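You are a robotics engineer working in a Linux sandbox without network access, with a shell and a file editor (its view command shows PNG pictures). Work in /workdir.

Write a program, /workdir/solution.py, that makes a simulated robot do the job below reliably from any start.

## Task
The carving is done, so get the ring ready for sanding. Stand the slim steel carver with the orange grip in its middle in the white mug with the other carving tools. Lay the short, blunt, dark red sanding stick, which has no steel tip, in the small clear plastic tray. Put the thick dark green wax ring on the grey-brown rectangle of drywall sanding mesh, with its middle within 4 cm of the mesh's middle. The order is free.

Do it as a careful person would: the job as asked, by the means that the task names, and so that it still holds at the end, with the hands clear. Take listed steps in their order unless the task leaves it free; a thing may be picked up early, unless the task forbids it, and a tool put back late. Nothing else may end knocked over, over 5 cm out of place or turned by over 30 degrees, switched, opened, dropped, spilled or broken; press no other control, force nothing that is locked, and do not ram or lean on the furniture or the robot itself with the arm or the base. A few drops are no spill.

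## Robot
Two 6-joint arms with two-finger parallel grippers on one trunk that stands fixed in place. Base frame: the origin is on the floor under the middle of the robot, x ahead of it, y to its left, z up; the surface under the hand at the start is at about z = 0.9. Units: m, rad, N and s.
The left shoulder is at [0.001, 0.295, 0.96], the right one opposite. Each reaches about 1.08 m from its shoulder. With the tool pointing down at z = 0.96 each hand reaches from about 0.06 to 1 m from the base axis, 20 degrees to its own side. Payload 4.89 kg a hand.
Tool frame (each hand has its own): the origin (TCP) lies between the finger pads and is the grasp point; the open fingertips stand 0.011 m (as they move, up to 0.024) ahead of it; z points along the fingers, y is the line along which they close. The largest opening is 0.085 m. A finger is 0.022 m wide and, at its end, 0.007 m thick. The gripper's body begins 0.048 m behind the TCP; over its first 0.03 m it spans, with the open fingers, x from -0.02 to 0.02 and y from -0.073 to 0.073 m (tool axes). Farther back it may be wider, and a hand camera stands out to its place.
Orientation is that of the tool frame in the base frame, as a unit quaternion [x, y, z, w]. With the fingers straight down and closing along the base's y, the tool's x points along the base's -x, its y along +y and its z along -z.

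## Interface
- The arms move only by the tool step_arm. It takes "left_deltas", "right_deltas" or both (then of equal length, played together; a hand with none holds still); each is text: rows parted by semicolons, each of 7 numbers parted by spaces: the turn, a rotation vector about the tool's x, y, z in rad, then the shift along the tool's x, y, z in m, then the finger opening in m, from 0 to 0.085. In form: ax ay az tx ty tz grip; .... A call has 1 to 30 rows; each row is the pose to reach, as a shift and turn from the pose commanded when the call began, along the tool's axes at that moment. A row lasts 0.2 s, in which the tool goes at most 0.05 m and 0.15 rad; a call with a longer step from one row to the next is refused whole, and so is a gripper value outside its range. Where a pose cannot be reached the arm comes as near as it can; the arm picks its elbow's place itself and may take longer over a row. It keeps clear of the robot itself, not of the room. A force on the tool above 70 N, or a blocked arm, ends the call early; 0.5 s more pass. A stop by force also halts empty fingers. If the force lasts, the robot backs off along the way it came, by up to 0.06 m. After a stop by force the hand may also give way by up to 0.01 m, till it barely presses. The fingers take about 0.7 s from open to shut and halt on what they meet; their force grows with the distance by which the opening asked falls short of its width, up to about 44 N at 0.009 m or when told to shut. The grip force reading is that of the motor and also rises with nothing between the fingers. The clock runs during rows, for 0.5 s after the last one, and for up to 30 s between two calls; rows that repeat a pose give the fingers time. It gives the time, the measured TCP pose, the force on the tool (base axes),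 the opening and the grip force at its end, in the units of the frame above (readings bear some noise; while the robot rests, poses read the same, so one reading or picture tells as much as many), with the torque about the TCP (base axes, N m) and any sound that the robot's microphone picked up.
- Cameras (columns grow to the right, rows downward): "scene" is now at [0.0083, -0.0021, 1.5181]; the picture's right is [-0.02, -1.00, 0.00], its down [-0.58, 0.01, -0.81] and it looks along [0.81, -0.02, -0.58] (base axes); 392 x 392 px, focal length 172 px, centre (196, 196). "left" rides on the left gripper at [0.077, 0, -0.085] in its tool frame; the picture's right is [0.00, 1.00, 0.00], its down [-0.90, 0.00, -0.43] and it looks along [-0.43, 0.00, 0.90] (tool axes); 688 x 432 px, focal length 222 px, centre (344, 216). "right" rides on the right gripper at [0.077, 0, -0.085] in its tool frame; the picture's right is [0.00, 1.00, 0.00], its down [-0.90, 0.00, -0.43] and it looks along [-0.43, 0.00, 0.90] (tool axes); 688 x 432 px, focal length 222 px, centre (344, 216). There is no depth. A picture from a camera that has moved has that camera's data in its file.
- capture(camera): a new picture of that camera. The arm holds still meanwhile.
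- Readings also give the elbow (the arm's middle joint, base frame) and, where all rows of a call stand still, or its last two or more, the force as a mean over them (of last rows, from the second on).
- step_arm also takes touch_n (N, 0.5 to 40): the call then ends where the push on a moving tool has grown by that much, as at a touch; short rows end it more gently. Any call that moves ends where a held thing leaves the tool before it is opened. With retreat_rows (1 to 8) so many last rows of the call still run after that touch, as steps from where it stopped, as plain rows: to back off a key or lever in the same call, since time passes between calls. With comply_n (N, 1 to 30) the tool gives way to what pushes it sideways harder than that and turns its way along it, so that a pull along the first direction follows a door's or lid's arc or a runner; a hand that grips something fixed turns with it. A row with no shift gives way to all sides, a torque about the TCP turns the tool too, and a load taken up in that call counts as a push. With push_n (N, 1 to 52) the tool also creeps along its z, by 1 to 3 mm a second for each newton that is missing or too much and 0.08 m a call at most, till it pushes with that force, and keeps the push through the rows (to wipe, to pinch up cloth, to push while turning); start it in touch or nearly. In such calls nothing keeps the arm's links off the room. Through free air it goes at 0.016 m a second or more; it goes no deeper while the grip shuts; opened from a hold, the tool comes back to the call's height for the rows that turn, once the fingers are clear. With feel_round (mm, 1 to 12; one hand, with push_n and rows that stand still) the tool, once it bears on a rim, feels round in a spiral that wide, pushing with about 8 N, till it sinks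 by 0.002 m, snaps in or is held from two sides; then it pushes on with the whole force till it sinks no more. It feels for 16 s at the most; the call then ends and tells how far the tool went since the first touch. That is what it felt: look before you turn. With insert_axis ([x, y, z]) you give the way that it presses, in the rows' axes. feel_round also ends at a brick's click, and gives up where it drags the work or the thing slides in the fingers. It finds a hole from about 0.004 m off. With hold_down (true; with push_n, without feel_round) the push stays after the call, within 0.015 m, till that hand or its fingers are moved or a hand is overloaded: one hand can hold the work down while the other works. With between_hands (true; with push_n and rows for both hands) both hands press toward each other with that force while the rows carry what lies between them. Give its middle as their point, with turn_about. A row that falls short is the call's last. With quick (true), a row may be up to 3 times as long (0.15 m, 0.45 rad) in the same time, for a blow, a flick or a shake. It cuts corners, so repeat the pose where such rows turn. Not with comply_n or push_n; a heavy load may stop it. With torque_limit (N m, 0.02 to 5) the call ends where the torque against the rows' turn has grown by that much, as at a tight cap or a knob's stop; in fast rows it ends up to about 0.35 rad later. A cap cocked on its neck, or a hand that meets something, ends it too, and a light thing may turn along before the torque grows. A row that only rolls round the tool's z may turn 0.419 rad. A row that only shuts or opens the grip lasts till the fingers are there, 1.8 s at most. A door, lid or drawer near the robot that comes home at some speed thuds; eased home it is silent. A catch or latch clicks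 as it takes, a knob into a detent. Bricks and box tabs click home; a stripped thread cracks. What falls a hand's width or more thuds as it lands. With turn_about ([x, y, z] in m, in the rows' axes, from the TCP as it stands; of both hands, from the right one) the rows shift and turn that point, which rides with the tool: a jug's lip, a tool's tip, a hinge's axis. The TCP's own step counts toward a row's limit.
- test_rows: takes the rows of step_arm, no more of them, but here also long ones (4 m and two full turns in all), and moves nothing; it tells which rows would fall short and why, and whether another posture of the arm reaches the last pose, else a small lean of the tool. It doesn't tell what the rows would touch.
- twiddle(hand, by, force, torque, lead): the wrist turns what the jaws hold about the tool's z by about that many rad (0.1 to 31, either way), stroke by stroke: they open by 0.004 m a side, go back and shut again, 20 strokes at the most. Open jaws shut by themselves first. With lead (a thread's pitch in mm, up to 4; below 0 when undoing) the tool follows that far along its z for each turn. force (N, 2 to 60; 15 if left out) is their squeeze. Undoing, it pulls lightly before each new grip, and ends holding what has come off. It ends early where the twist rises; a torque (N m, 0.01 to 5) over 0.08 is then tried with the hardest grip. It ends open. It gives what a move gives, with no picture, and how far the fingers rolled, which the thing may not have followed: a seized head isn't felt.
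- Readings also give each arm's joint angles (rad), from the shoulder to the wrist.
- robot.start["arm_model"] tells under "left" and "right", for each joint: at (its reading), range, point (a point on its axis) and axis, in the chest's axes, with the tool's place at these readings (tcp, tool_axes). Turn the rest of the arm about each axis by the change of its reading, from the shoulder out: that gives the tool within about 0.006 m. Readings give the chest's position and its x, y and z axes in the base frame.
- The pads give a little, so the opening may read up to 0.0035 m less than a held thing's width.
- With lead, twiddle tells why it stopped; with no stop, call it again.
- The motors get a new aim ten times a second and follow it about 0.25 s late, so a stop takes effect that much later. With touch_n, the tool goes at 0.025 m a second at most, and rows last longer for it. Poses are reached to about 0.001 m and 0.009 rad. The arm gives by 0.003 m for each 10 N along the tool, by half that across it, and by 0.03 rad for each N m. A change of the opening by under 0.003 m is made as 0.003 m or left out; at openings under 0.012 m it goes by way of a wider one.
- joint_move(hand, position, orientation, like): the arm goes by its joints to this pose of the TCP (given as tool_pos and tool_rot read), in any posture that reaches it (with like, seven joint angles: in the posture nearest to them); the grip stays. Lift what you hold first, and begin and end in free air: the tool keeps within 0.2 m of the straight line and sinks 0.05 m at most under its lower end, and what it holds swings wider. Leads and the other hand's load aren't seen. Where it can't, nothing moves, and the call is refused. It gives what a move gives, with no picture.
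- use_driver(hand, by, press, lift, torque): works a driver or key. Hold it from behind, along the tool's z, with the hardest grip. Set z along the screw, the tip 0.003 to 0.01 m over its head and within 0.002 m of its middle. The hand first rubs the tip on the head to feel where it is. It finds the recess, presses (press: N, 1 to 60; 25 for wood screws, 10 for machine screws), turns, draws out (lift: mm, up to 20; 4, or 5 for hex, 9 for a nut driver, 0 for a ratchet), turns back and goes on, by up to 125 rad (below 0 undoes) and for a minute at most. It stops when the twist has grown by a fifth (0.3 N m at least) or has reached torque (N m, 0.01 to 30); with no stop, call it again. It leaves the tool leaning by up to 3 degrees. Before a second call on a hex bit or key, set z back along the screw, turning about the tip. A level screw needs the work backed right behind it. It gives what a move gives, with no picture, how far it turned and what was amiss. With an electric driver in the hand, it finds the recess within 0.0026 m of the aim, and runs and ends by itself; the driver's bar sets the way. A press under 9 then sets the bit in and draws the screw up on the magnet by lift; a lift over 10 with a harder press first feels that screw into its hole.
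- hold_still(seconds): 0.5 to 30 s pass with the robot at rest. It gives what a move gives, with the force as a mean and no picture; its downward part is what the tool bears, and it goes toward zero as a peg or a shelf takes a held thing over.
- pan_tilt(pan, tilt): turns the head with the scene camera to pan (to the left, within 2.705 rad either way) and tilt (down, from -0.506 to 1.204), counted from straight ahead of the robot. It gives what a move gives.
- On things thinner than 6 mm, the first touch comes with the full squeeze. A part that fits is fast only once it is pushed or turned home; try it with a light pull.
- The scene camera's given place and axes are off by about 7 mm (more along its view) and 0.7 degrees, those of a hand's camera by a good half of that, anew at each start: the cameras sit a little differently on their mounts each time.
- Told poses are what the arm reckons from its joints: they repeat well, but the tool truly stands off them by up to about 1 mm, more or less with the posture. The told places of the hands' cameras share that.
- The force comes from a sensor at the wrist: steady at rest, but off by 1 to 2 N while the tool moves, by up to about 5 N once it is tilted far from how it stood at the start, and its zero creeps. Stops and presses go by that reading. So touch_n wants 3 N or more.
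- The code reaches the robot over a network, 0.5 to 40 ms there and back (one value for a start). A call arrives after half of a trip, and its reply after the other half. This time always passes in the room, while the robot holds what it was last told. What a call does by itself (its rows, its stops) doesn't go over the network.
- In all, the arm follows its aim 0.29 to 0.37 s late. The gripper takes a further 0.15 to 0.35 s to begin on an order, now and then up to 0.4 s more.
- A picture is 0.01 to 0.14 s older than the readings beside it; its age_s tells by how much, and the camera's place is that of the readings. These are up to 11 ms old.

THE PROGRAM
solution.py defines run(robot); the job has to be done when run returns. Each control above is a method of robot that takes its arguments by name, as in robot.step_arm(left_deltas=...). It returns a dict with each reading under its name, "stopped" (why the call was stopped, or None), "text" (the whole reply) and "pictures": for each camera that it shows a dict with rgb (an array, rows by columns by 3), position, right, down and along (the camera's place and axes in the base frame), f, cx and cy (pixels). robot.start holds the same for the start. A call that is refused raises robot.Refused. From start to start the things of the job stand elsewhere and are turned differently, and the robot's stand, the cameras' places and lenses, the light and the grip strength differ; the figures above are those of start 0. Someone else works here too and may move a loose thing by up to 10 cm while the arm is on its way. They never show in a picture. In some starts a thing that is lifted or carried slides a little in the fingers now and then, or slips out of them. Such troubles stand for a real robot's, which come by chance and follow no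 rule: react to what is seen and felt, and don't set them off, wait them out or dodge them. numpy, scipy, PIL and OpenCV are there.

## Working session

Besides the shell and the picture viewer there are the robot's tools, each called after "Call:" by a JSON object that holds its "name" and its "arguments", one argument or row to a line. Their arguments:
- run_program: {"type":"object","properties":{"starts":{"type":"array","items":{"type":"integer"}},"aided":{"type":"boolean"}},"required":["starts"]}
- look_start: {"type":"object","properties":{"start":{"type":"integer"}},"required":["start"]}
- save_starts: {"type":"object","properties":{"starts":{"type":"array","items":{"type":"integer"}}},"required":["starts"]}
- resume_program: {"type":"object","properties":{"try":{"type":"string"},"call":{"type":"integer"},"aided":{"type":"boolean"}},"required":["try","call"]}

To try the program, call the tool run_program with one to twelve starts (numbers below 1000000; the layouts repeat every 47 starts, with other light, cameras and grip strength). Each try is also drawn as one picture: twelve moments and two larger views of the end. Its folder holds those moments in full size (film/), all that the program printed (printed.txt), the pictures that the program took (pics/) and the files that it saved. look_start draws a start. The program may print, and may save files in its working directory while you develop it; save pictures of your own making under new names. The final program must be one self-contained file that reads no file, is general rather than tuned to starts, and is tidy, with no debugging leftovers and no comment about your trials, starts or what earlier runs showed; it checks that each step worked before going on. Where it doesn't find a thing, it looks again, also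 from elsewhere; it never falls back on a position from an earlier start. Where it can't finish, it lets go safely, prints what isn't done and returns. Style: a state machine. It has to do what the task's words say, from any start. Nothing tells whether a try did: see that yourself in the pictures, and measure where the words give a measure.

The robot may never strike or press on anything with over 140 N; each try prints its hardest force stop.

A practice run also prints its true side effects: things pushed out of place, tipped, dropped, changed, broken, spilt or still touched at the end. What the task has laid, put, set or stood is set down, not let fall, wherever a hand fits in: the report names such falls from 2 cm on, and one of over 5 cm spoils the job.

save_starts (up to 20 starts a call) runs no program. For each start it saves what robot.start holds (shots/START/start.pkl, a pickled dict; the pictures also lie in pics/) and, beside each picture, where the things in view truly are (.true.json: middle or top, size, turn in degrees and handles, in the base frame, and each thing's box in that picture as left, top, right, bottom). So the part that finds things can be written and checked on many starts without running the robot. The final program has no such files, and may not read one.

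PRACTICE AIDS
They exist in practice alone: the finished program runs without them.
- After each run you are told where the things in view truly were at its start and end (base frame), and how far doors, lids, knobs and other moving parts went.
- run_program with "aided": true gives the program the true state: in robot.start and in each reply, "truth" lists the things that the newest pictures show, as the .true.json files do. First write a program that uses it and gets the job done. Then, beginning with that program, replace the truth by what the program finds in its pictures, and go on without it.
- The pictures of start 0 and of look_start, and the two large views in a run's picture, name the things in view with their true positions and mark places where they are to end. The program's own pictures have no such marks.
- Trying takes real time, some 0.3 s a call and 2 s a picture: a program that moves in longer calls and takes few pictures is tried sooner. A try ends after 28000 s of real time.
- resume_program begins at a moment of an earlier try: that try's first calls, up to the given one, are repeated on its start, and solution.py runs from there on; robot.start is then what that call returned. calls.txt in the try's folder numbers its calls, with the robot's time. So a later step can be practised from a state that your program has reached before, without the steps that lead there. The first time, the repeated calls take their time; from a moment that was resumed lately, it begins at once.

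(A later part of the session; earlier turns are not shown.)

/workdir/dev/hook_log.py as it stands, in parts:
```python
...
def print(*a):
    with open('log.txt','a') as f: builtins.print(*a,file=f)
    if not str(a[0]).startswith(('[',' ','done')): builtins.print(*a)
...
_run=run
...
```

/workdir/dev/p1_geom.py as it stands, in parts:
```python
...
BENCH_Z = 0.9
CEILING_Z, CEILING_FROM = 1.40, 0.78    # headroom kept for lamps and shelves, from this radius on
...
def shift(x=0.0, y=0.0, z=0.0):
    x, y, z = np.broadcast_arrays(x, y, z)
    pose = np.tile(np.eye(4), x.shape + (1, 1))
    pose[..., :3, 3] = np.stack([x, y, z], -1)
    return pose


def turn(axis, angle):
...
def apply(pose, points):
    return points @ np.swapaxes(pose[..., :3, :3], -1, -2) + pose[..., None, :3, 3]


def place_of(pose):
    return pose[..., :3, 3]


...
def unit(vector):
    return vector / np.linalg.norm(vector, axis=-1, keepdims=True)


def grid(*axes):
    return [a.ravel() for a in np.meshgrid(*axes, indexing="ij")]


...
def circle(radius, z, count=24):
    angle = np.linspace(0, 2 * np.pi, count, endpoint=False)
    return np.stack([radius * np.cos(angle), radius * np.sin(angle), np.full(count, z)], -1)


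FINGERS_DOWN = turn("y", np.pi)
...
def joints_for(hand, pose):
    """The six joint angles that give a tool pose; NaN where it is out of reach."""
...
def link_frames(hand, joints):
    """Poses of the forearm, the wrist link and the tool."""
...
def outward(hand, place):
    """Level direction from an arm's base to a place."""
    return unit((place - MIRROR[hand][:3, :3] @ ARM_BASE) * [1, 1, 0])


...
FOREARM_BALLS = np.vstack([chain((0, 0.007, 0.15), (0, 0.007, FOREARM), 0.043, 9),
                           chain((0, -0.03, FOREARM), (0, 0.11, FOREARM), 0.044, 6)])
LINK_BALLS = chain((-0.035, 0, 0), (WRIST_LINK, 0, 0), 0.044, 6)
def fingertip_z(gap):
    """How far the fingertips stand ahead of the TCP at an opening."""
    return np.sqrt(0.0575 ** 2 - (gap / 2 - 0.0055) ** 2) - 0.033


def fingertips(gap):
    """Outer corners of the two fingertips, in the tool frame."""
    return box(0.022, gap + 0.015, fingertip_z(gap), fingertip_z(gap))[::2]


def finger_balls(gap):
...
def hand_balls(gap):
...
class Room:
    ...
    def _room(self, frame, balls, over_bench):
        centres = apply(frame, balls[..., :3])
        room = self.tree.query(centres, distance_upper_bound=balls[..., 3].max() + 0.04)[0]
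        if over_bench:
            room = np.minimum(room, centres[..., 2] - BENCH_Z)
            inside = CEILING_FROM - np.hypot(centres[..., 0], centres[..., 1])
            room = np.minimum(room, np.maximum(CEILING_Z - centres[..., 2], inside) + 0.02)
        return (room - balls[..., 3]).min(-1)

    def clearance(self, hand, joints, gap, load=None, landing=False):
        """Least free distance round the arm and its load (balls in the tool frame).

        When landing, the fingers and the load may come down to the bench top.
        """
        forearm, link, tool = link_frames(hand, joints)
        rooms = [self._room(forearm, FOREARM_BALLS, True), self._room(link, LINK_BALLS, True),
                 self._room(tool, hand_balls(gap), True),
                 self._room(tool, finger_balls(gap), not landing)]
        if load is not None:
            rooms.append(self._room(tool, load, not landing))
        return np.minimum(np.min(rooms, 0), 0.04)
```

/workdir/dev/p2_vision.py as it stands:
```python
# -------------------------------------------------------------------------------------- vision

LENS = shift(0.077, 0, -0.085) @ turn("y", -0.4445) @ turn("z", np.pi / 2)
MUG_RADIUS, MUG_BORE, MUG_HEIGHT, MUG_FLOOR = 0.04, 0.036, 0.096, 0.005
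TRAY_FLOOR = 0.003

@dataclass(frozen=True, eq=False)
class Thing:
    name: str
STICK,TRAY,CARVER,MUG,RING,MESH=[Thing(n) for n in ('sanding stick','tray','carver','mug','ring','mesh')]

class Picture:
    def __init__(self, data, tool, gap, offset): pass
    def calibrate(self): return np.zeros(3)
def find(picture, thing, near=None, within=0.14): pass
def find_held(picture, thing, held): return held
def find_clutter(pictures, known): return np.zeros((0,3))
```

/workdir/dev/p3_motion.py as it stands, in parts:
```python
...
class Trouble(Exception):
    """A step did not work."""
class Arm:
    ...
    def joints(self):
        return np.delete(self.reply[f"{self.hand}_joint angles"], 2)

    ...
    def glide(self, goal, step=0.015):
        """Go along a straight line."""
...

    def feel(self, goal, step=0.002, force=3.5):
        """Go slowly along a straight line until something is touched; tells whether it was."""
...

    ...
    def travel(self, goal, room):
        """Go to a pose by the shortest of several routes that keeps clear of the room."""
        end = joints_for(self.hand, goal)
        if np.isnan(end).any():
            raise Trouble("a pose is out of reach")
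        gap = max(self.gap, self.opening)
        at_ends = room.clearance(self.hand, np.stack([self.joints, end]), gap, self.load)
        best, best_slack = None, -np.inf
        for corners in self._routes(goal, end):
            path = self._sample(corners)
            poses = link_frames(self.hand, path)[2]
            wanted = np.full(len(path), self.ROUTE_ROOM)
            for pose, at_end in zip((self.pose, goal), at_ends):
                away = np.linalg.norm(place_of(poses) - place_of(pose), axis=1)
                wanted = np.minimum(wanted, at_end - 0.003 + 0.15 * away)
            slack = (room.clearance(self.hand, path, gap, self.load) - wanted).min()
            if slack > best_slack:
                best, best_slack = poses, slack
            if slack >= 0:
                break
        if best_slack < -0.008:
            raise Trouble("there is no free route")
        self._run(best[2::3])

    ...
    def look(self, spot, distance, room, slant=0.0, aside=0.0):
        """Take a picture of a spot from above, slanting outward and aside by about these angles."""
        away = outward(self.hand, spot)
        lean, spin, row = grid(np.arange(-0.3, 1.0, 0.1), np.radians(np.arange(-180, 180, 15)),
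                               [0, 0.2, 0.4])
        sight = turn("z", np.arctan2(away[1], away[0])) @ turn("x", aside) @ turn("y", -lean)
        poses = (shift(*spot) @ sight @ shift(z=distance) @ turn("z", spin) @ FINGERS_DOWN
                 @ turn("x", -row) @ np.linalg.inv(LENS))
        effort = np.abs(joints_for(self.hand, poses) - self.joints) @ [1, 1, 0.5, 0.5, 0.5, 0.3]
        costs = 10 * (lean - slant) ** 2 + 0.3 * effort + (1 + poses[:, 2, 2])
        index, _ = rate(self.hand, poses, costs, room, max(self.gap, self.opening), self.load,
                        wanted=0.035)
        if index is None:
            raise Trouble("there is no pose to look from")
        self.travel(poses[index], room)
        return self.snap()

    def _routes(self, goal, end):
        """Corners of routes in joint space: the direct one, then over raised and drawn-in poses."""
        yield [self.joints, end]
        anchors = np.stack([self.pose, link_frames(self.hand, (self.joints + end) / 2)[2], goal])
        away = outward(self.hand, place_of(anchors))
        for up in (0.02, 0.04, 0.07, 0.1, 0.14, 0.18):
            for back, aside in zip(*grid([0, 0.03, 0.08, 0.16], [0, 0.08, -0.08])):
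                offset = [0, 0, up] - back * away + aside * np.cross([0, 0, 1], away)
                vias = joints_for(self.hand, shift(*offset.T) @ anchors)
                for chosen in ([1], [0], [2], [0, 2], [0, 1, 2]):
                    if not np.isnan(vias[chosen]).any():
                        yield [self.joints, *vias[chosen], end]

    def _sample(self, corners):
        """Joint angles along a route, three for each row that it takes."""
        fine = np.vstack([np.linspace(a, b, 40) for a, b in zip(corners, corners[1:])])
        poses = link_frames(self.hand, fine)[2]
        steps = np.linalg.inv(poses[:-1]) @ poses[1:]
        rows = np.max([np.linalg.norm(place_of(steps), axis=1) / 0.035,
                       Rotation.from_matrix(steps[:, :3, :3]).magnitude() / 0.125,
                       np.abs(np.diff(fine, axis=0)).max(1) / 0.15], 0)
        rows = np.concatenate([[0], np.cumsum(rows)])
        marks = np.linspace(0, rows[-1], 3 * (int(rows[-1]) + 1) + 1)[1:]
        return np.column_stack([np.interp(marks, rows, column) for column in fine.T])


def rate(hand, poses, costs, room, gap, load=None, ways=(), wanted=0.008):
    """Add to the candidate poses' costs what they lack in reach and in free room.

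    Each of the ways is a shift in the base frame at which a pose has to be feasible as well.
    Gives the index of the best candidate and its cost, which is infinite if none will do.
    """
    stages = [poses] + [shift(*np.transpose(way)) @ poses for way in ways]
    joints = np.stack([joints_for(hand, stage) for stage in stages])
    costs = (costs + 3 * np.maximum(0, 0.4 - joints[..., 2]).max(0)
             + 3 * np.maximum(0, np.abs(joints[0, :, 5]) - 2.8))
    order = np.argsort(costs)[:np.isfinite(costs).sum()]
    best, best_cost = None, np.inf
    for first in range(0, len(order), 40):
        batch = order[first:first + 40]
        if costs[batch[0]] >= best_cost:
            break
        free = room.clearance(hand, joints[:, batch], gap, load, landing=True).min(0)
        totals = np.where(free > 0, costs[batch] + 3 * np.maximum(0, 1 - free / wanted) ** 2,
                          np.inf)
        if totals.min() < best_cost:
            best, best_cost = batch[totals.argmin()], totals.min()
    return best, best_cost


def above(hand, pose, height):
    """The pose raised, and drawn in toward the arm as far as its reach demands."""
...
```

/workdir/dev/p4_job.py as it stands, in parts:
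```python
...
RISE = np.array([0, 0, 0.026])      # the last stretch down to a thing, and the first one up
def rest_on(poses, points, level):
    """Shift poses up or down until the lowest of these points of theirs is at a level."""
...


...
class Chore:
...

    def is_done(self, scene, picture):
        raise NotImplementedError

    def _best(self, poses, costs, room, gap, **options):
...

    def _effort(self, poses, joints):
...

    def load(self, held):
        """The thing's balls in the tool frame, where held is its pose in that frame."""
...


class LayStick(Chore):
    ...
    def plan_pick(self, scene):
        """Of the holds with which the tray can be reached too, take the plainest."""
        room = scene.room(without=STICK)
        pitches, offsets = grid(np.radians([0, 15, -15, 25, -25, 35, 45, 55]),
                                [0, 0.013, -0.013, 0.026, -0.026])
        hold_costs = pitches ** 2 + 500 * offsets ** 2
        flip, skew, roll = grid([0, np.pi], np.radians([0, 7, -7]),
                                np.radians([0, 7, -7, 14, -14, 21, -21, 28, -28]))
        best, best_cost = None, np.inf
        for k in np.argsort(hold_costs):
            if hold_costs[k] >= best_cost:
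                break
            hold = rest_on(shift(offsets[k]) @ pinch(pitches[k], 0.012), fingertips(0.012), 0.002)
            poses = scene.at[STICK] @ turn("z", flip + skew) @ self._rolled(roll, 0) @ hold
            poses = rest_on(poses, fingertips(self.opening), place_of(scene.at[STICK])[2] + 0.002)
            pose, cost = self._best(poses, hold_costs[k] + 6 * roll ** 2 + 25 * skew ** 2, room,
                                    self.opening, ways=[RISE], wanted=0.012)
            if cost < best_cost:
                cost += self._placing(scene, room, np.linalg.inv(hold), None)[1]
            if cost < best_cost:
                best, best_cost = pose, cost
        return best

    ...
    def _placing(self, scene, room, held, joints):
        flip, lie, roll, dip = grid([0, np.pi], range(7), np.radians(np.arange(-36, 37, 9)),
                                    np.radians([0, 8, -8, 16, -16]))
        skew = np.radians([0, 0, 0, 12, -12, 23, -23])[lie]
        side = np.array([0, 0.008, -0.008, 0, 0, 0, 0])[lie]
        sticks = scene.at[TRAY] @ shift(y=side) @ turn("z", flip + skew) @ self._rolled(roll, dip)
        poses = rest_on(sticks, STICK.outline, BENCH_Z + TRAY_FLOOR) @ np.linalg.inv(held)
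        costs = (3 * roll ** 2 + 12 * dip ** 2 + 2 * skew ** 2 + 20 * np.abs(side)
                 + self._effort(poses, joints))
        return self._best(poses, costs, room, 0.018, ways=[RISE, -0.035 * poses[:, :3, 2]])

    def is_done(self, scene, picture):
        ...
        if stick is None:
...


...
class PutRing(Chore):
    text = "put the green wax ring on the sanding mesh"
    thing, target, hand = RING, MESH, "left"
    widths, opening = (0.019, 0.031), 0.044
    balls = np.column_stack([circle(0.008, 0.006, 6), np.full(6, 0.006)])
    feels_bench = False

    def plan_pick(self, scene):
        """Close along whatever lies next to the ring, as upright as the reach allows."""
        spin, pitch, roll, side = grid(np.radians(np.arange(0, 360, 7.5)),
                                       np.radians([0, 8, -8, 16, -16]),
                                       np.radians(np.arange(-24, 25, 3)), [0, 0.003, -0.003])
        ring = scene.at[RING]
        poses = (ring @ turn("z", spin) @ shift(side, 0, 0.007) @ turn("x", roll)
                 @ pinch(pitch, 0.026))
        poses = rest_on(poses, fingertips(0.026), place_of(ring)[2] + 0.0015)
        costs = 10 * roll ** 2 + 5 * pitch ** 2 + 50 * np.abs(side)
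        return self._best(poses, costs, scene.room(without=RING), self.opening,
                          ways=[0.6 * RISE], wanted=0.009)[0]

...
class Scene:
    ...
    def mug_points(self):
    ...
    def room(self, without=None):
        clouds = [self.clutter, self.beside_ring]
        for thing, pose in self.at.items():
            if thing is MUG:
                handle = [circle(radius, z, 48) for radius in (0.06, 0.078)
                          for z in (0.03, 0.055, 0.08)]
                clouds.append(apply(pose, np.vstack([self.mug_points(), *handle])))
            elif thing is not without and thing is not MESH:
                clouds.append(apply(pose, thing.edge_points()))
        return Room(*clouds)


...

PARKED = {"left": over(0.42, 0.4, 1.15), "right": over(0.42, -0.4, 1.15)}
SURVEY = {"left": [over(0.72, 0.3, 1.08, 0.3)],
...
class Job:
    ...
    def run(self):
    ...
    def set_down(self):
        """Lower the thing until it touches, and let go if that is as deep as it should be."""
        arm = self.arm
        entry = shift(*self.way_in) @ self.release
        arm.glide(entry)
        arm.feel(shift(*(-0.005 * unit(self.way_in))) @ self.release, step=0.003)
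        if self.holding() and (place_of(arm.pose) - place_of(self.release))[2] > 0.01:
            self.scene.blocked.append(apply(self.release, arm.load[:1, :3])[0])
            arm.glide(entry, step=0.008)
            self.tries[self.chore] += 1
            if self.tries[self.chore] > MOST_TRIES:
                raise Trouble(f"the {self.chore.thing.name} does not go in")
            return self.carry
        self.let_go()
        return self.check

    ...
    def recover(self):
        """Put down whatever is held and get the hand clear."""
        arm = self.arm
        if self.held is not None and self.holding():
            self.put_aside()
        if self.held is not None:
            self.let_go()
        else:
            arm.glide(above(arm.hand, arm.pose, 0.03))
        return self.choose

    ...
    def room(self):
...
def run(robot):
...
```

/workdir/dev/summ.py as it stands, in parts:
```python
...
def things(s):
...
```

```bash
cd /workdir; python3 - <<'E'
import pickle
for s in (28,23):
    L=pickle.load(open(f'/workdir/runs/007_start{s}/log.pkl','rb'))
    print([(i,l['name'][:9],t['yaw']) for i,l in enumerate(L[:17]) for t in l['truth'] if t['name']=='mug'][4:])
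s=open('/workdir/dev/p4_job.py').read()
a=s.index('        """Close along whatever lies next'); b=s.index("    def is_done(self, scene, picture):\n        ring =")
s=s[:a]+'''        """Close along whatever lies next to the ring, both fingertips low on its wall.

        Where the reach demands a lean, it is about the closing line, on the fingers' corners.
        """
        spin, pitch, roll, side = grid(np.radians(np.arange(0, 360, 4)),
                                       np.radians([0, 6, -6, 12, -12, 20, 28, 36, 44]),
                                       np.radians([0, 2, -2, 4, -4]), [0, 0.002, -0.002])
        ring = scene.at[RING]
        corner = shift(0.011 * np.clip(pitch / 0.4, -1, 1), 0, -fingertip_z(0.026))
        poses = (ring @ turn("z", spin) @ shift(side) @ turn("x", roll) @ turn("y", pitch)
                 @ FINGERS_DOWN @ corner)
        poses = rest_on(poses, fingertips(0.026), place_of(ring)[2] + 0.001)
        costs = 200 * roll ** 2 + np.abs(pitch) + 150 * np.abs(side)
        return self._best(poses, costs, scene.room(without=RING), self.opening,
                          ways=[0.6 * RISE], wanted=0.008)[0]

    def plan_place(self, scene, held, joints):
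        """The ring is let go a hair over the mesh, which would slide away under a push."""
        away = outward(self.hand, place_of(scene.at[MESH]))
        spin, lean, near = grid(np.radians(np.arange(0, 360, 15)), np.radians([0, 5, 10, 15, 20]),
                                [0, 0.012])
        rings = (shift(*place_of(scene.at[MESH])) @ turn("z", np.arctan2(away[1], away[0]))
                 @ shift(-near) @ turn("y", -lean) @ turn("z", spin))
        lowest = np.vstack([apply(held, RING.outline), fingertips(0.026)])
        poses = rest_on(rings @ np.linalg.inv(held), lowest, BENCH_Z + 0.003)
        costs = 10 * lean ** 2 + 30 * near + self._effort(poses, joints)
        return self._best(poses, costs, scene.room(without=RING), self.opening, ways=[RISE],
                          wanted=0.02)[0], RISE

'''+s[b:]
s=s.replace("(0.019, 0.031), 0.044","(0.019, 0.031), 0.04")
s=s.replace("arm.feel(shift(*(-0.005 * unit(self.way_in))) @ self.release, step=0.003)","beyond = 0.004 if self.chore.feels_bench else 0.0\n        arm.feel(shift(*(-beyond * unit(self.way_in))) @ self.release, step=0.003)")
open('/workdir/dev/p4_job.py','w').write(s)
E
cat > dev/fake.py <<'E'
"""Kinematic stand-in: checks that the planner finds poses and routes on all layouts."""
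import sys,pickle,numpy as np,os,time
sys.path.insert(0,'/workdir/dev')
from summ import things
from scipy.spatial.transform import Rotation as Rot
src=''.join(open('/workdir/dev/'+f).read() for f in ('p1_geom.py','p2_vision.py','p3_motion.py','p4_job.py','hook_truth.py'))
def one(s,jitter=0,verbose=False):
    G={'__name__':'__main__'}; exec(compile(src,'sol','exec'),G)
    tr=things(s)
    if s==26: tr+=[t for t in things(14) if t['name']=='wax ring blank' and t['centre'][1]>0]
    ring=[t for t in tr if t['name']=='wax ring blank' and t['centre'][1]>0][0]
    tr.append(dict(name='needle tool',centre=np.array(ring['centre'])+[.014,-.019,-.002],yaw=8))
    G['TRUTH']={'start':tr}; G['Picture'].truth=None
    msgs=[]; G['print']=lambda m:msgs.append(m)
    class Fake:
        Refused=ValueError
        def __init__(f): f.start=pickle.load(open(f'/workdir/shots/{s}/start.pkl','rb')); f.st=dict(f.start); f.rows=0
        def capture(f,camera): return f.start
        def step_arm(f,touch_n=None,**k):
            (h,t),=k.items(); h=h[:-7]; rows=np.array([r.split() for r in t.split(';')],float); f.rows+=len(rows)
            z=np.vstack([np.zeros(7),rows]); R_=Rot.from_rotvec(z[:,:3])
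            assert np.linalg.norm(np.diff(z[:,3:6],axis=0),axis=1).max()<.05 and (R_[:-1].inv()*R_[1:]).magnitude().max()<.15
            r=rows[-1]; R=Rot.from_quat(f.st[h+'_tool_rot']); p=f.st[h+'_tool_pos']+R.apply(r[3:6]); R=R*Rot.from_rotvec(r[:3])
            T=G['shift'](*p); T[:3,:3]=R.as_matrix()
            lo,hi=G['JOINT_MIN'].copy(),G['JOINT_MAX'].copy(); G['JOINT_MIN']-=.1; G['JOINT_MAX']+=.1
            q=G['joints_for'](h,T); G['JOINT_MIN'],G['JOINT_MAX']=lo,hi
            if np.isnan(q).any(): msgs.append('UNREACHABLE '+str(p.round(3))); return dict(f.st)
            f.st.update({h+'_tool_pos':p,h+'_tool_rot':R.as_quat(),h+'_joint angles':np.insert(q,2,0),h+'_finger_gap':r[6] or {'sanding stick':.012,'carver':.007,'ring':.026}[job.chore.thing.name]})
            if touch_n: msgs.append(f"({np.degrees(np.arcsin(T[2,0])):.0f},{np.degrees(np.arcsin(T[2,1])):.0f},e{q[2]:.2f},c{1000*job.scene.room(without=job.chore.thing).clearance(h,q,f.st[h+'_finger_gap'],landing=True):.0f})")
            return dict(f.st)
    f=Fake(); job=G['Job'](f)
    for c in job.chores: c.is_done=lambda *a:True
    t=time.time(); job.run()
    out=[]; [out.append(m) for m in msgs if not m.startswith('done') and m not in out]
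    return f'{s} {time.time()-t:.0f}s r{f.rows} '+' '.join(out)
if __name__=='__main__':
    from multiprocessing import Pool
    for r in Pool(2).imap(one,[int(a) for a in sys.argv[1:]] or range(47)): print(r,flush=True)
E
OMP_NUM_THREADS=1 python3 dev/fake.py
```

```text
[(4, 'survey:', -135.0), (5, 'prepare:s', -135.0), (6, 'prepare:s', -135.0), (7, 'approach:', -135.0), (8, 'take:sand', -135.0), (9, 'carry:san', -135.0), (10, 'check:san', -137.0), (11, 'prepare:c', -137.0), (12, 'approach:', -137.0), (13, 'take:carv', -137.0), (14, 'carry:car', -137.0), (15, 'check:car', -137.0), (16, 'prepare:r', -137.0)]
[(4, 'survey:', -135.0), (5, 'prepare:s', -135.0), (6, 'prepare:s', -135.0), (7, 'approach:', -135.0), (8, 'take:sand', -135.0), (9, 'carry:san', -135.0), (10, 'check:san', -135.0), (11, 'prepare:c', -135.0), (12, 'approach:', -135.0), (13, 'take:carv', -135.0), (14, 'carry:car', -135.0), (15, 'check:car', -134.0), (16, 'prepare:r', -134.0)]
0 3s r454 (-25,-0,e1.14,c24) (-25,0,e0.67,c9) (40,0,e2.36,c16) (-46,2,e1.27,c15) (-46,2,e1.30,c2) (6,0,e0.79,c7) (6,0,e0.74,c38)
1 3s r447 (-0,-0,e0.84,c29) (-0,-0,e0.60,c9) (40,-0,e2.51,c16) (-46,2,e1.19,c15) (-46,2,e1.22,c2) (6,-0,e0.50,c7) (6,-0,e0.53,c31)
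2 3s r439 (-0,-7,e0.50,c29) (-0,-0,e0.58,c7) (40,0,e1.82,c16) (-46,2,e0.99,c15) (-46,2,e1.02,c2) (20,2,e0.42,c7) (20,-0,e0.59,c27)
3 2s r446 (-25,0,e1.01,c24) (-25,-0,e0.70,c9) (40,-0,e2.22,c16) (-46,2,e1.27,c15) (-46,2,e1.30,c2) (6,0,e0.79,c7) (6,0,e0.74,c38)
4 5s r359 (15,7,e0.54,c27) (15,0,e0.49,c9) (40,0,e2.44,c16) (-46,2,e0.88,c15) (-46,2,e0.92,c2) prepare: there is no free route NOT done: put the green wax ring on the sanding mesh
5 2s r434 (15,-0,e0.83,c27) (15,0,e0.59,c9) (40,0,e1.74,c16) (-46,2,e0.82,c15) (-46,2,e0.86,c2) (20,2,e0.45,c8) (20,-0,e0.57,c31)
6 3s r419 (0,-0,e0.67,c29) (0,0,e0.79,c7) (40,-0,e2.11,c16) (-46,2,e0.99,c15) (-46,2,e1.02,c2) (20,2,e0.42,c7) (20,-0,e0.59,c27)
7 4s r479 (-15,-0,e1.15,c27) (-22,18,e0.48,c6) (40,-0,e2.37,c16) (-46,2,e0.99,c15) (-46,2,e1.02,c2) (20,2,e0.42,c7) (20,-0,e0.59,c27)
8 5s r332 (-25,-0,e1.03,c24) (-25,-9,e0.38,c3) (40,0,e1.49,c16) (-46,2,e0.88,c15) (-46,2,e0.92,c2) prepare: there is no free route NOT done: put the green wax ring on the sanding mesh
9 3s r463 (-25,7,e0.46,c15) (-25,0,e1.01,c9) (40,0,e2.05,c16) (-46,2,e0.99,c15) (-46,2,e1.02,c2) (20,2,e0.42,c7) (20,-0,e0.59,c27)
10 2s r415 (-0,0,e0.53,c29) (-0,-0,e0.79,c9) (40,0,e2.03,c16) (-46,2,e1.27,c15) (-46,2,e1.30,c2) (6,0,e0.79,c7) (6,0,e0.74,c38)
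11 6s r427 (-15,0,e1.04,c27) (-14,-18,e0.62,c3) (40,-0,e1.40,c16) (-46,2,e0.99,c15) (-46,2,e1.02,c2) (20,2,e0.42,c7) (20,-0,e0.59,c27)
12 3s r427 (-0,0,e0.62,c29) (-0,0,e0.59,c9) (40,0,e1.84,c16) (-46,2,e0.99,c15) (-46,2,e1.02,c2) (20,2,e0.42,c7) (20,-0,e0.59,c27)
13 3s r447 (15,14,e0.54,c24) (15,-0,e1.04,c10) (40,0,e2.34,c16) (-46,2,e1.10,c15) (-46,2,e1.13,c2) (44,0,e0.53,c9) (45,-5,e0.52,c23)
14 5s r341 (35,-0,e0.96,c20) (25,18,e0.33,c1) (40,0,e2.39,c16) (-46,2,e0.58,c15) (-46,2,e0.63,c2) prepare: there is no free route NOT done: put the green wax ring on the sanding mesh
15 5s r313 (0,7,e0.66,c29) (0,0,e0.55,c10) (40,-0,e1.34,c16) (-46,2,e0.88,c15) (-46,2,e0.92,c2) prepare: there is no free route NOT done: put the green wax ring on the sanding mesh
16 4s r470 (-15,0,e0.59,c27) (-5,-27,e0.33,c4) (40,0,e2.26,c16) (-46,2,e0.72,c15) (-46,2,e0.77,c2) (44,0,e0.44,c7) (44,0,e0.70,c25)
17 3s r471 (-25,7,e0.56,c14) (-25,0,e0.67,c9) (40,-0,e2.24,c16) (-46,2,e1.19,c15) (-46,2,e1.22,c2) (6,-0,e0.50,c7) (6,-0,e0.53,c31)
18 3s r459 (15,0,e0.82,c27) (7,-0,e0.90,c7) (40,-0,e1.52,c16) (-46,2,e1.07,c15) (-46,2,e1.10,c2) (-6,0,e0.56,c7) (-6,-0,e0.74,c37)
19 3s r456 (-15,-0,e0.85,c14) (-23,9,e0.46,c8) (40,0,e2.20,c16) (-46,2,e0.72,c15) (-46,2,e0.77,c2) (44,0,e0.44,c7) (44,0,e0.70,c25)
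20 3s r463 (-15,0,e1.11,c27) (-23,-9,e0.53,c8) (40,-0,e1.84,c16) (-46,2,e0.72,c15) (-46,2,e0.77,c2) (44,0,e0.44,c7) (44,0,e0.70,c25)
21 3s r421 (-15,0,e0.66,c27) (-15,-9,e0.48,c8) (40,0,e1.63,c16) (-46,2,e1.19,c15) (-46,2,e1.22,c2) (6,-0,e0.50,c7) (6,-0,e0.53,c31)
22 3s r408 (-0,-0,e0.79,c29) (-0,-0,e0.97,c8) (40,-0,e2.12,c16) (-46,2,e1.19,c15) (-46,2,e1.23,c2) (6,-0,e0.50,c7) (6,-0,e0.53,c32)
23 4s r470 (-15,0,e0.62,c27) (4,34,e0.49,c-2) (30,0,e1.39,c19) (-62,3,e1.59,c6) (-62,3,e1.60,c1) (44,0,e0.54,c7) (44,0,e0.73,c25)
24 4s r541 (45,-7,e0.53,c15) (27,-17,e0.34,c6) (40,-0,e2.34,c16) (-46,2,e0.72,c15) (-46,2,e0.77,c2) (44,-0,e0.44,c7) (44,0,e0.70,c25)
25 5s r349 (15,7,e0.67,c27) (15,-9,e0.49,c9) (40,0,e1.70,c16) (-46,2,e0.88,c15) (-46,2,e0.92,c2) prepare: there is no free route NOT done: put the green wax ring on the sanding mesh
26 6s r323 (-15,-0,e0.71,c27) (4,34,e0.37,c2) (40,-0,e2.41,c16) (-46,2,e0.58,c15) (-46,2,e0.63,c2) prepare: there is no free route NOT done: put the green wax ring on the sanding mesh
27 5s r324 (25,-7,e0.51,c24) (25,0,e0.51,c9) (40,0,e1.84,c16) (-46,2,e0.82,c15) (-46,2,e0.86,c2) prepare: there is no free route NOT done: put the green wax ring on the sanding mesh
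28 3s r492 (15,0,e0.75,c27) (-4,34,e0.38,c-3) (40,-0,e2.52,c16) (-46,2,e0.72,c15) (-46,2,e0.77,c2) (44,0,e0.44,c7) (44,0,e0.70,c25)
29 3s r504 (25,0,e0.53,c24) (25,0,e0.73,c4) (40,-0,e1.68,c16) (-46,2,e0.72,c15) (-46,2,e0.77,c2) (44,0,e0.44,c7) (44,0,e0.70,c25)
30 2s r418 (-0,0,e1.00,c29) (-0,0,e0.56,c9) (40,-0,e2.06,c16) (-46,2,e1.27,c15) (-46,2,e1.30,c2) (6,0,e0.79,c7) (6,0,e0.74,c38)
31 4s r484 (25,-0,e0.66,c24) (6,-26,e0.35,c7) (40,-0,e1.81,c16) (-46,2,e0.82,c15) (-46,2,e0.86,c2) (20,2,e0.45,c8) (20,-0,e0.57,c31)
32 3s r456 (-15,0,e0.68,c27) (-22,18,e0.43,c6) (40,0,e2.08,c16) (-46,2,e0.82,c15) (-46,2,e0.86,c2) (20,2,e0.45,c8) (20,-0,e0.57,c31)
33 2s r430 (15,0,e1.06,c25) (15,-0,e0.54,c8) (40,-0,e2.12,c16) (-46,2,e1.27,c15) (-46,2,e1.30,c2) (6,0,e0.79,c7) (6,0,e0.74,c38)
34 3s r466 (-15,-0,e0.51,c26) (-14,18,e0.55,c3) (40,-0,e2.37,c16) (-46,2,e0.99,c15) (-46,2,e1.02,c2) (44,0,e0.57,c9) (44,0,e0.73,c25)
35 4s r473 (-25,-0,e0.47,c24) (-25,-0,e0.67,c9) (40,0,e1.92,c16) (-46,2,e0.82,c15) (-46,2,e0.86,c2) (20,2,e0.45,c8) (20,-0,e0.57,c31)
36 3s r458 (-15,-0,e0.51,c27) (-15,-9,e0.75,c7) (40,0,e2.02,c16) (-46,2,e0.82,c15) (-46,2,e0.86,c2) (20,2,e0.45,c8) (20,-0,e0.57,c31)
37 3s r441 (-15,-0,e1.87,c27) (-15,-0,e0.66,c9) (30,0,e1.73,c8) (-62,3,e1.87,c6) (-62,3,e1.88,c1) (6,-0,e0.79,c7) (6,0,e0.74,c38)
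38 3s r428 (0,-0,e0.80,c29) (0,0,e0.82,c9) (40,-0,e2.12,c16) (-46,2,e1.07,c15) (-46,2,e1.10,c2) (-6,0,e0.56,c7) (-6,-0,e0.74,c37)
39 6s r350 (-15,7,e0.62,c27) (4,-34,e0.51,c-0) (40,-0,e2.22,c16) (-46,2,e0.88,c15) (-46,2,e0.92,c2) prepare: there is no free route NOT done: put the green wax ring on the sanding mesh
40 3s r464 (0,-7,e0.86,c7) (8,18,e0.42,c8) (40,-0,e1.85,c16) (-46,2,e0.72,c15) (-46,2,e0.77,c2) (44,0,e0.44,c7) (44,-0,e0.70,c25)
41 3s r447 (25,0,e0.88,c24) (25,0,e0.50,c4) (40,-0,e2.20,c16) (-46,2,e1.27,c15) (-46,2,e1.30,c2) (6,0,e0.79,c7) (6,0,e0.74,c38)
42 4s r434 (-0,-0,e0.91,c29) (-8,-18,e0.45,c8) (40,0,e2.06,c16) (-46,2,e0.99,c15) (-46,2,e1.02,c2) (20,2,e0.42,c7) (20,-0,e0.59,c27)
43 3s r462 (0,7,e1.18,c10) (8,27,e0.47,c6) (40,-0,e2.04,c16) (-46,2,e1.07,c15) (-46,2,e1.10,c2) (-6,0,e0.56,c7) (-6,-0,e0.74,c37)
44 3s r455 (15,0,e1.35,c27) (15,-0,e0.66,c9) (40,-0,e1.61,c16) (-46,2,e1.07,c15) (-46,2,e1.10,c2) (-6,0,e0.56,c7) (-6,0,e0.74,c37)
45 3s r455 (0,-0,e0.99,c29) (0,-0,e1.06,c9) (40,-0,e2.23,c16) (-46,2,e1.19,c15) (-46,2,e1.22,c2) (6,-0,e0.50,c7) (6,-0,e0.53,c31)
46 3s r517 (15,0,e1.26,c27) (15,-0,e0.63,c9) (40,0,e2.48,c16) (-46,2,e0.72,c15) (-46,2,e0.77,c2) (44,0,e0.44,c7) (44,0,e0.70,c25)
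```

```bash
cd /workdir; cp dev/p3_motion.py /tmp/p3.bak; sed -i 's|            raise Trouble("there is no free route")|            raise Trouble(f"no route {self.joints.round(2)} {end.round(2)} {at_ends} {best_slack} {place_of(self.pose)} {place_of(goal)}")|' dev/p3_motion.py; OMP_NUM_THREADS=1 python3 dev/fake.py 14 27; cp /tmp/p3.bak dev/p3_motion.py
```

```text
14 5s r341 (35,-0,e0.96,c20) (25,18,e0.33,c1) (40,0,e2.39,c16) (-46,2,e0.58,c15) (-46,2,e0.63,c2) prepare: no route [-0.19  0.86  0.51  1.29  1.34  1.26] [-0.33 -0.37  1.85  1.48  1.57 -0.33] [0.03237777 0.04      ] -0.029338338183043166 [ 0.86936134 -0.37876204  1.07488527] [ 0.42 -0.4   1.15] prepare: no route [-0.19  0.9   0.35  1.17  1.34  1.26] [-0.33 -0.37  1.85  1.48  1.57 -0.33] [0.01005427 0.04      ] -0.04516088222643662 [ 0.86936173 -0.37876473  1.10488693] [ 0.42 -0.4   1.15] prepare: no route [-0.19  0.91  0.24  1.08  1.34  1.26] [-0.33 -0.37  1.85  1.48  1.57 -0.33] [-0.01994952  0.04      ] -0.044473169010285356 [ 0.85937259 -0.37927516  1.13489072] [ 0.42 -0.4   1.15] prepare: no route [-0.19  0.86  0.26  1.05  1.34  1.25] [-0.33 -0.37  1.85  1.48  1.57 -0.33] [-0.04994574  0.04      ] -0.04136414701494889 [ 0.83939364 -0.38029092  1.16488694] [ 0.42 -0.4   1.15] prepare: no route [-0.2   0.82  0.25  0.99  1.34  1.24] [-0.33 -0.37  1.85  1.48  1.57 -0.33] [-0.07994196  0.04      ] -0.028899659511220463 [ 0.81941468 -0.38130669  1.19488316] [ 0.42 -0.4   1.15] prepare: no route [-0.21  0.8   0.2   0.92  1.34  1.24] [-0.33 -0.37  1.85  1.48  1.57 -0.33] [-0.10993818  0.04      ] -0.017419501252969066 [ 0.79943573 -0.38232246  1.22487938] [ 0.42 -0.4   1.15] NOT done: put the green wax ring on the sanding mesh
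27 6s r324 (25,-7,e0.51,c24) (25,0,e0.51,c9) (40,0,e1.84,c16) (-46,2,e0.82,c15) (-46,2,e0.86,c2) prepare: no route [-0.33 -0.37  1.85  1.48  1.57 -0.33] [-0.15  0.96  0.59  1.82  1.6  -0.37] [0.04 0.04] -0.008020829012490748 [0.42000422 0.4        1.15000171] [0.9703909  0.42718069 1.00230003] prepare: no route [-0.33 -0.37  1.77  1.4   1.57 -0.33] [-0.15  0.96  0.59  1.82  1.6  -0.37] [0.04 0.04] -0.009835119384409573 [0.42000422 0.4        1.18000171] [0.9703909  0.42718069 1.00230003] prepare: no route [-0.33 -0.35  1.68  1.33  1.57 -0.33] [-0.15  0.96  0.59  1.82  1.6  -0.37] [0.04 0.04] -0.012946435853475168 [0.42000422 0.4        1.21000171] [0.9703909  0.42718069 1.00230003] prepare: no route [-0.33 -0.33  1.59  1.26  1.57 -0.33] [-0.15  0.96  0.59  1.82  1.6  -0.37] [0.04 0.04] -0.01848364273998344 [0.42000422 0.4        1.24000171] [0.9703909  0.42718069 1.00230003] prepare: no route [-0.33 -0.31  1.49  1.19  1.57 -0.33] [-0.15  0.96  0.59  1.82  1.6  -0.37] [0.04 0.04] -0.020042002053626894 [0.42000422 0.4        1.27000171] [0.9703909  0.42718069 1.00230003] prepare: no route [-0.33 -0.28  1.39  1.11  1.57 -0.33] [-0.15  0.96  0.59  1.82  1.6  -0.37] [0.04 0.04] -0.02327694391955033 [0.42000422 0.4        1.30000171] [0.9703909  0.42718069 1.00230003] NOT done: put the green wax ring on the sanding mesh
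```

```bash
cd /workdir; cat > dev/ed.py <<'E'
def sub(f,a,b,n=1):
    f='/workdir/dev/'+f; s=open(f).read(); assert a in s,(f,a[:60]); open(f,'w').write(s.replace(a,b) if n==0 else s.replace(a,b,n))
def between(f,a,b,new):
    f='/workdir/dev/'+f; s=open(f).read(); i=s.index(a); j=s.index(b,i); open(f,'w').write(s[:i]+new+s[j:])
E
cd dev; python3 - <<'E'
from ed import *
sub('p3_motion.py','''    def _sample(self, corners):
        """Joint angles along a route, three for each row that it takes."""
        fine = np.vstack([np.linspace(a, b, 40) for a, b in zip(corners, corners[1:])])
''','''    def _leg(self, start, end):
        """Joint angles from start to end, the TCP on a straight line if the joints allow it."""
        plain = np.linspace(start, end, 40)
        poses = link_frames(self.hand, plain)[2]
        poses[:, :3, 3] = np.linspace(place_of(poses[0]), place_of(poses[-1]), len(poses))
        straight = np.vstack([start, joints_for(self.hand, poses[1:])])
        return straight if (np.abs(straight - plain) < 0.6).all() else plain

    def _sample(self, corners):
        """Joint angles along a route, three for each row that it takes."""
        fine = np.vstack([self._leg(a, b) for a, b in zip(corners, corners[1:])])
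''')
sub('p1_geom.py','''balls[..., 3].max() + 0.04)''','''balls[..., 3].max() + 0.07)''')
sub('p1_geom.py','''np.maximum(CEILING_Z - centres[..., 2], inside) + 0.02)
        return (room - balls[..., 3]).min(-1)''','''np.maximum(CEILING_Z - centres[..., 2], inside) + 0.03)
        return (room - balls[..., 3]).min(-1)''')
between('p1_geom.py','        When landing, the','        if load is not None','''        The room round the arm's links counts by half, so that they get a wider berth. When
        landing, the fingers and the load may come down to the bench top.
        """
        forearm, link, tool = link_frames(hand, joints)
        rooms = [self._room(forearm, FOREARM_BALLS, True) / 2,
                 self._room(link, LINK_BALLS, True) / 2,
                 self._room(tool, hand_balls(gap), True),
                 self._room(tool, finger_balls(gap), not landing)]
''')
sub('p1_geom.py','np.min(rooms, 0), 0.04)','np.min(rooms, 0), 0.035)')
sub('p3_motion.py','wanted=0.035','wanted=0.03')
sub('p3_motion.py','3 * np.maximum(0, 0.4 - joints[..., 2]).max(0)','10 * np.maximum(0, 0.4 - joints[..., 2]).max(0) ** 2')
sub('p4_job.py','np.arange(-36, 37, 9)','np.arange(-36, 37, 3)')
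sub('p4_job.py','np.radians([0, 7, -7, 14, -14, 21, -21, 28, -28])','np.radians(np.arange(-18, 19, 2))')
sub('p4_job.py','6 * roll ** 2 + 25','25 * roll ** 2 + 25')
sub('p4_job.py','''        else:
            arm.glide(above(arm.hand, arm.pose, 0.03))''','''        elif place_of(arm.pose)[2] < BENCH_Z + 0.06:
            arm.glide(above(arm.hand, arm.pose, 0.03))''')
sub('p4_job.py','''                clouds.append(apply(pose, np.vstack([self.mug_points(), *handle])))''','''                crown = [] if without is CARVER else [circle(0.057, 0.141, 48)]
                clouds.append(apply(pose, np.vstack([self.mug_points(), *handle, *crown])))''')
E
cd ..; OMP_NUM_THREADS=1 python3 dev/fake.py > /tmp/f.txt; grep -c . /tmp/f.txt; grep ":\|UNR" /tmp/f.txt; grep -E "^(8|11|14|16|23|24|26|28|31|34|39|43) " /tmp/f.txt | cut -d' ' -f1-5; cat dev/p1_geom.py dev/p2_vision.py dev/p3_motion.py dev/p4_job.py dev/hook_log.py dev/hook_truth.py > solution.py
```

```text
47
4 7s r269 (-15,-4,e0.44,c25) (-15,0,e0.50,c4) (40,-0,e2.44,c16) (-46,2,e0.88,c15) (-46,2,e0.92,c2) prepare: there is no free route finish: there is no free route NOT done: put the green wax ring on the sanding mesh
8 8s r291 (-25,0,e1.03,c16) (-25,-9,e0.38,c3) (40,0,e1.49,c16) (-46,2,e0.88,c15) (-46,2,e0.92,c2) prepare: there is no free route finish: there is no free route NOT done: put the green wax ring on the sanding mesh
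14 11s r322 (35,-0,e0.96,c11) (15,29,e0.31,c3) (40,0,e2.39,c16) (-46,2,e0.58,c15) (-46,2,e0.63,c2) prepare: there is no free route finish: there is no free route NOT done: put the green wax ring on the sanding mesh
15 7s r245 (0,-2,e0.45,c29) (0,0,e0.55,c9) (40,0,e1.34,c16) (-46,2,e0.88,c15) (-46,2,e0.92,c2) prepare: there is no free route finish: there is no free route NOT done: put the green wax ring on the sanding mesh
16 9s r290 (-15,-0,e0.59,c27) (-5,-27,e0.33,c4) (40,0,e2.26,c16) (-46,2,e0.72,c15) (-46,2,e0.77,c2) prepare: there is no free route finish: there is no free route NOT done: put the green wax ring on the sanding mesh
19 8s r295 (-25,-2,e1.05,c8) (-24,12,e0.45,c6) (40,0,e2.20,c16) (-46,2,e0.72,c15) (-46,2,e0.77,c2) prepare: there is no free route finish: there is no free route NOT done: put the green wax ring on the sanding mesh
20 7s r285 (-25,0,e1.33,c24) (-25,-9,e0.43,c7) (40,-0,e1.84,c16) (-46,2,e0.72,c15) (-46,2,e0.77,c2) prepare: there is no free route finish: there is no free route NOT done: put the green wax ring on the sanding mesh
24 11s r358 (35,0,e0.63,c13) (14,-32,e0.32,c2) (40,-0,e2.34,c16) (-46,2,e0.72,c15) (-46,2,e0.77,c2) prepare: there is no free route finish: there is no free route NOT done: put the green wax ring on the sanding mesh
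25 8s r282 (-25,0,e0.46,c24) (-33,3,e0.47,c8) (40,0,e1.70,c16) (-46,2,e0.88,c15) (-46,2,e0.92,c2) prepare: there is no free route finish: there is no free route NOT done: put the green wax ring on the sanding mesh
26 9s r314 (-15,0,e0.71,c27) (-5,-30,e0.29,c2) (40,0,e2.41,c16) (-46,2,e0.58,c15) (-46,2,e0.63,c2) prepare: there is no free route finish: there is no free route NOT done: put the green wax ring on the sanding mesh
28 9s r332 (45,2,e1.99,c15) (25,23,e0.30,c1) (40,-0,e2.52,c16) (-46,2,e0.72,c15) (-46,2,e0.77,c2) prepare: there is no free route finish: there is no free route NOT done: put the green wax ring on the sanding mesh
29 6s r295 (-25,-2,e0.47,c11) (-25,0,e0.66,c9) (40,-0,e1.68,c16) (-46,2,e0.72,c15) (-46,2,e0.77,c2) prepare: there is no free route finish: there is no free route NOT done: put the green wax ring on the sanding mesh
39 10s r271 (15,-4,e0.45,c26) (-3,-32,e0.38,c2) (40,-0,e2.22,c16) (-46,2,e0.88,c15) (-46,2,e0.92,c2) prepare: there is no free route finish: there is no free route NOT done: put the green wax ring on the sanding mesh
40 7s r281 (0,-0,e0.75,c12) (-8,-24,e0.41,c5) (40,-0,e1.85,c16) (-46,2,e0.72,c15) (-46,2,e0.77,c2) prepare: there is no free route finish: there is no free route NOT done: put the green wax ring on the sanding mesh
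46 7s r332 (15,0,e1.26,c27) (15,-0,e0.63,c9) (40,-0,e2.48,c16) (-46,2,e0.72,c15) (-46,2,e0.77,c2) prepare: there is no free route finish: there is no free route NOT done: put the green wax ring on the sanding mesh
8 8s r291 (-25,0,e1.03,c16) (-25,-9,e0.38,c3)
11 7s r443 (0,-0,e0.63,c29) (-8,-15,e0.55,c4)
14 11s r322 (35,-0,e0.96,c11) (15,29,e0.31,c3)
16 9s r290 (-15,-0,e0.59,c27) (-5,-27,e0.33,c4)
23 6s r459 (15,0,e0.58,c27) (-3,32,e0.33,c1)
24 11s r358 (35,0,e0.63,c13) (14,-32,e0.32,c2)
26 9s r314 (-15,0,e0.71,c27) (-5,-30,e0.29,c2)
28 9s r332 (45,2,e1.99,c15) (25,23,e0.30,c1)
31 7s r468 (35,0,e0.72,c19) (26,-12,e0.36,c3)
34 4s r455 (-15,-0,e0.51,c26) (-14,15,e0.43,c4)
39 10s r271 (15,-4,e0.45,c26) (-3,-32,e0.38,c2)
43 5s r447 (-15,0,e0.75,c20) (-5,30,e0.34,c4)
```

```bash
cd /workdir/dev; python3 - <<'E'
from ed import *
between('p3_motion.py','            slack = (room','        self._run(best','''            free = room.clearance(self.hand, path, gap, self.load)
            slack = (free - wanted).min()
            if slack > best_slack and (free >= np.minimum(wanted, 0.008) - 0.002).all():
                best, best_slack = poses, slack
            if best_slack >= -0.001:
                break
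        if best is None:
            raise Trouble("there is no free route")
''')
sub('p3_motion.py','for up in (0.02,','for up in (0, 0.02,')
sub('p4_job.py','0.4, 1.15)','0.4, 1.12)',0)
E
cd ..; OMP_NUM_THREADS=1 python3 dev/fake.py > /tmp/f.txt; grep -c . /tmp/f.txt; grep ":\|UNR" /tmp/f.txt | head -5; cat dev/p1_geom.py dev/p2_vision.py dev/p3_motion.py dev/p4_job.py dev/hook_log.py dev/hook_truth.py > solution.py
```

```text
47
```

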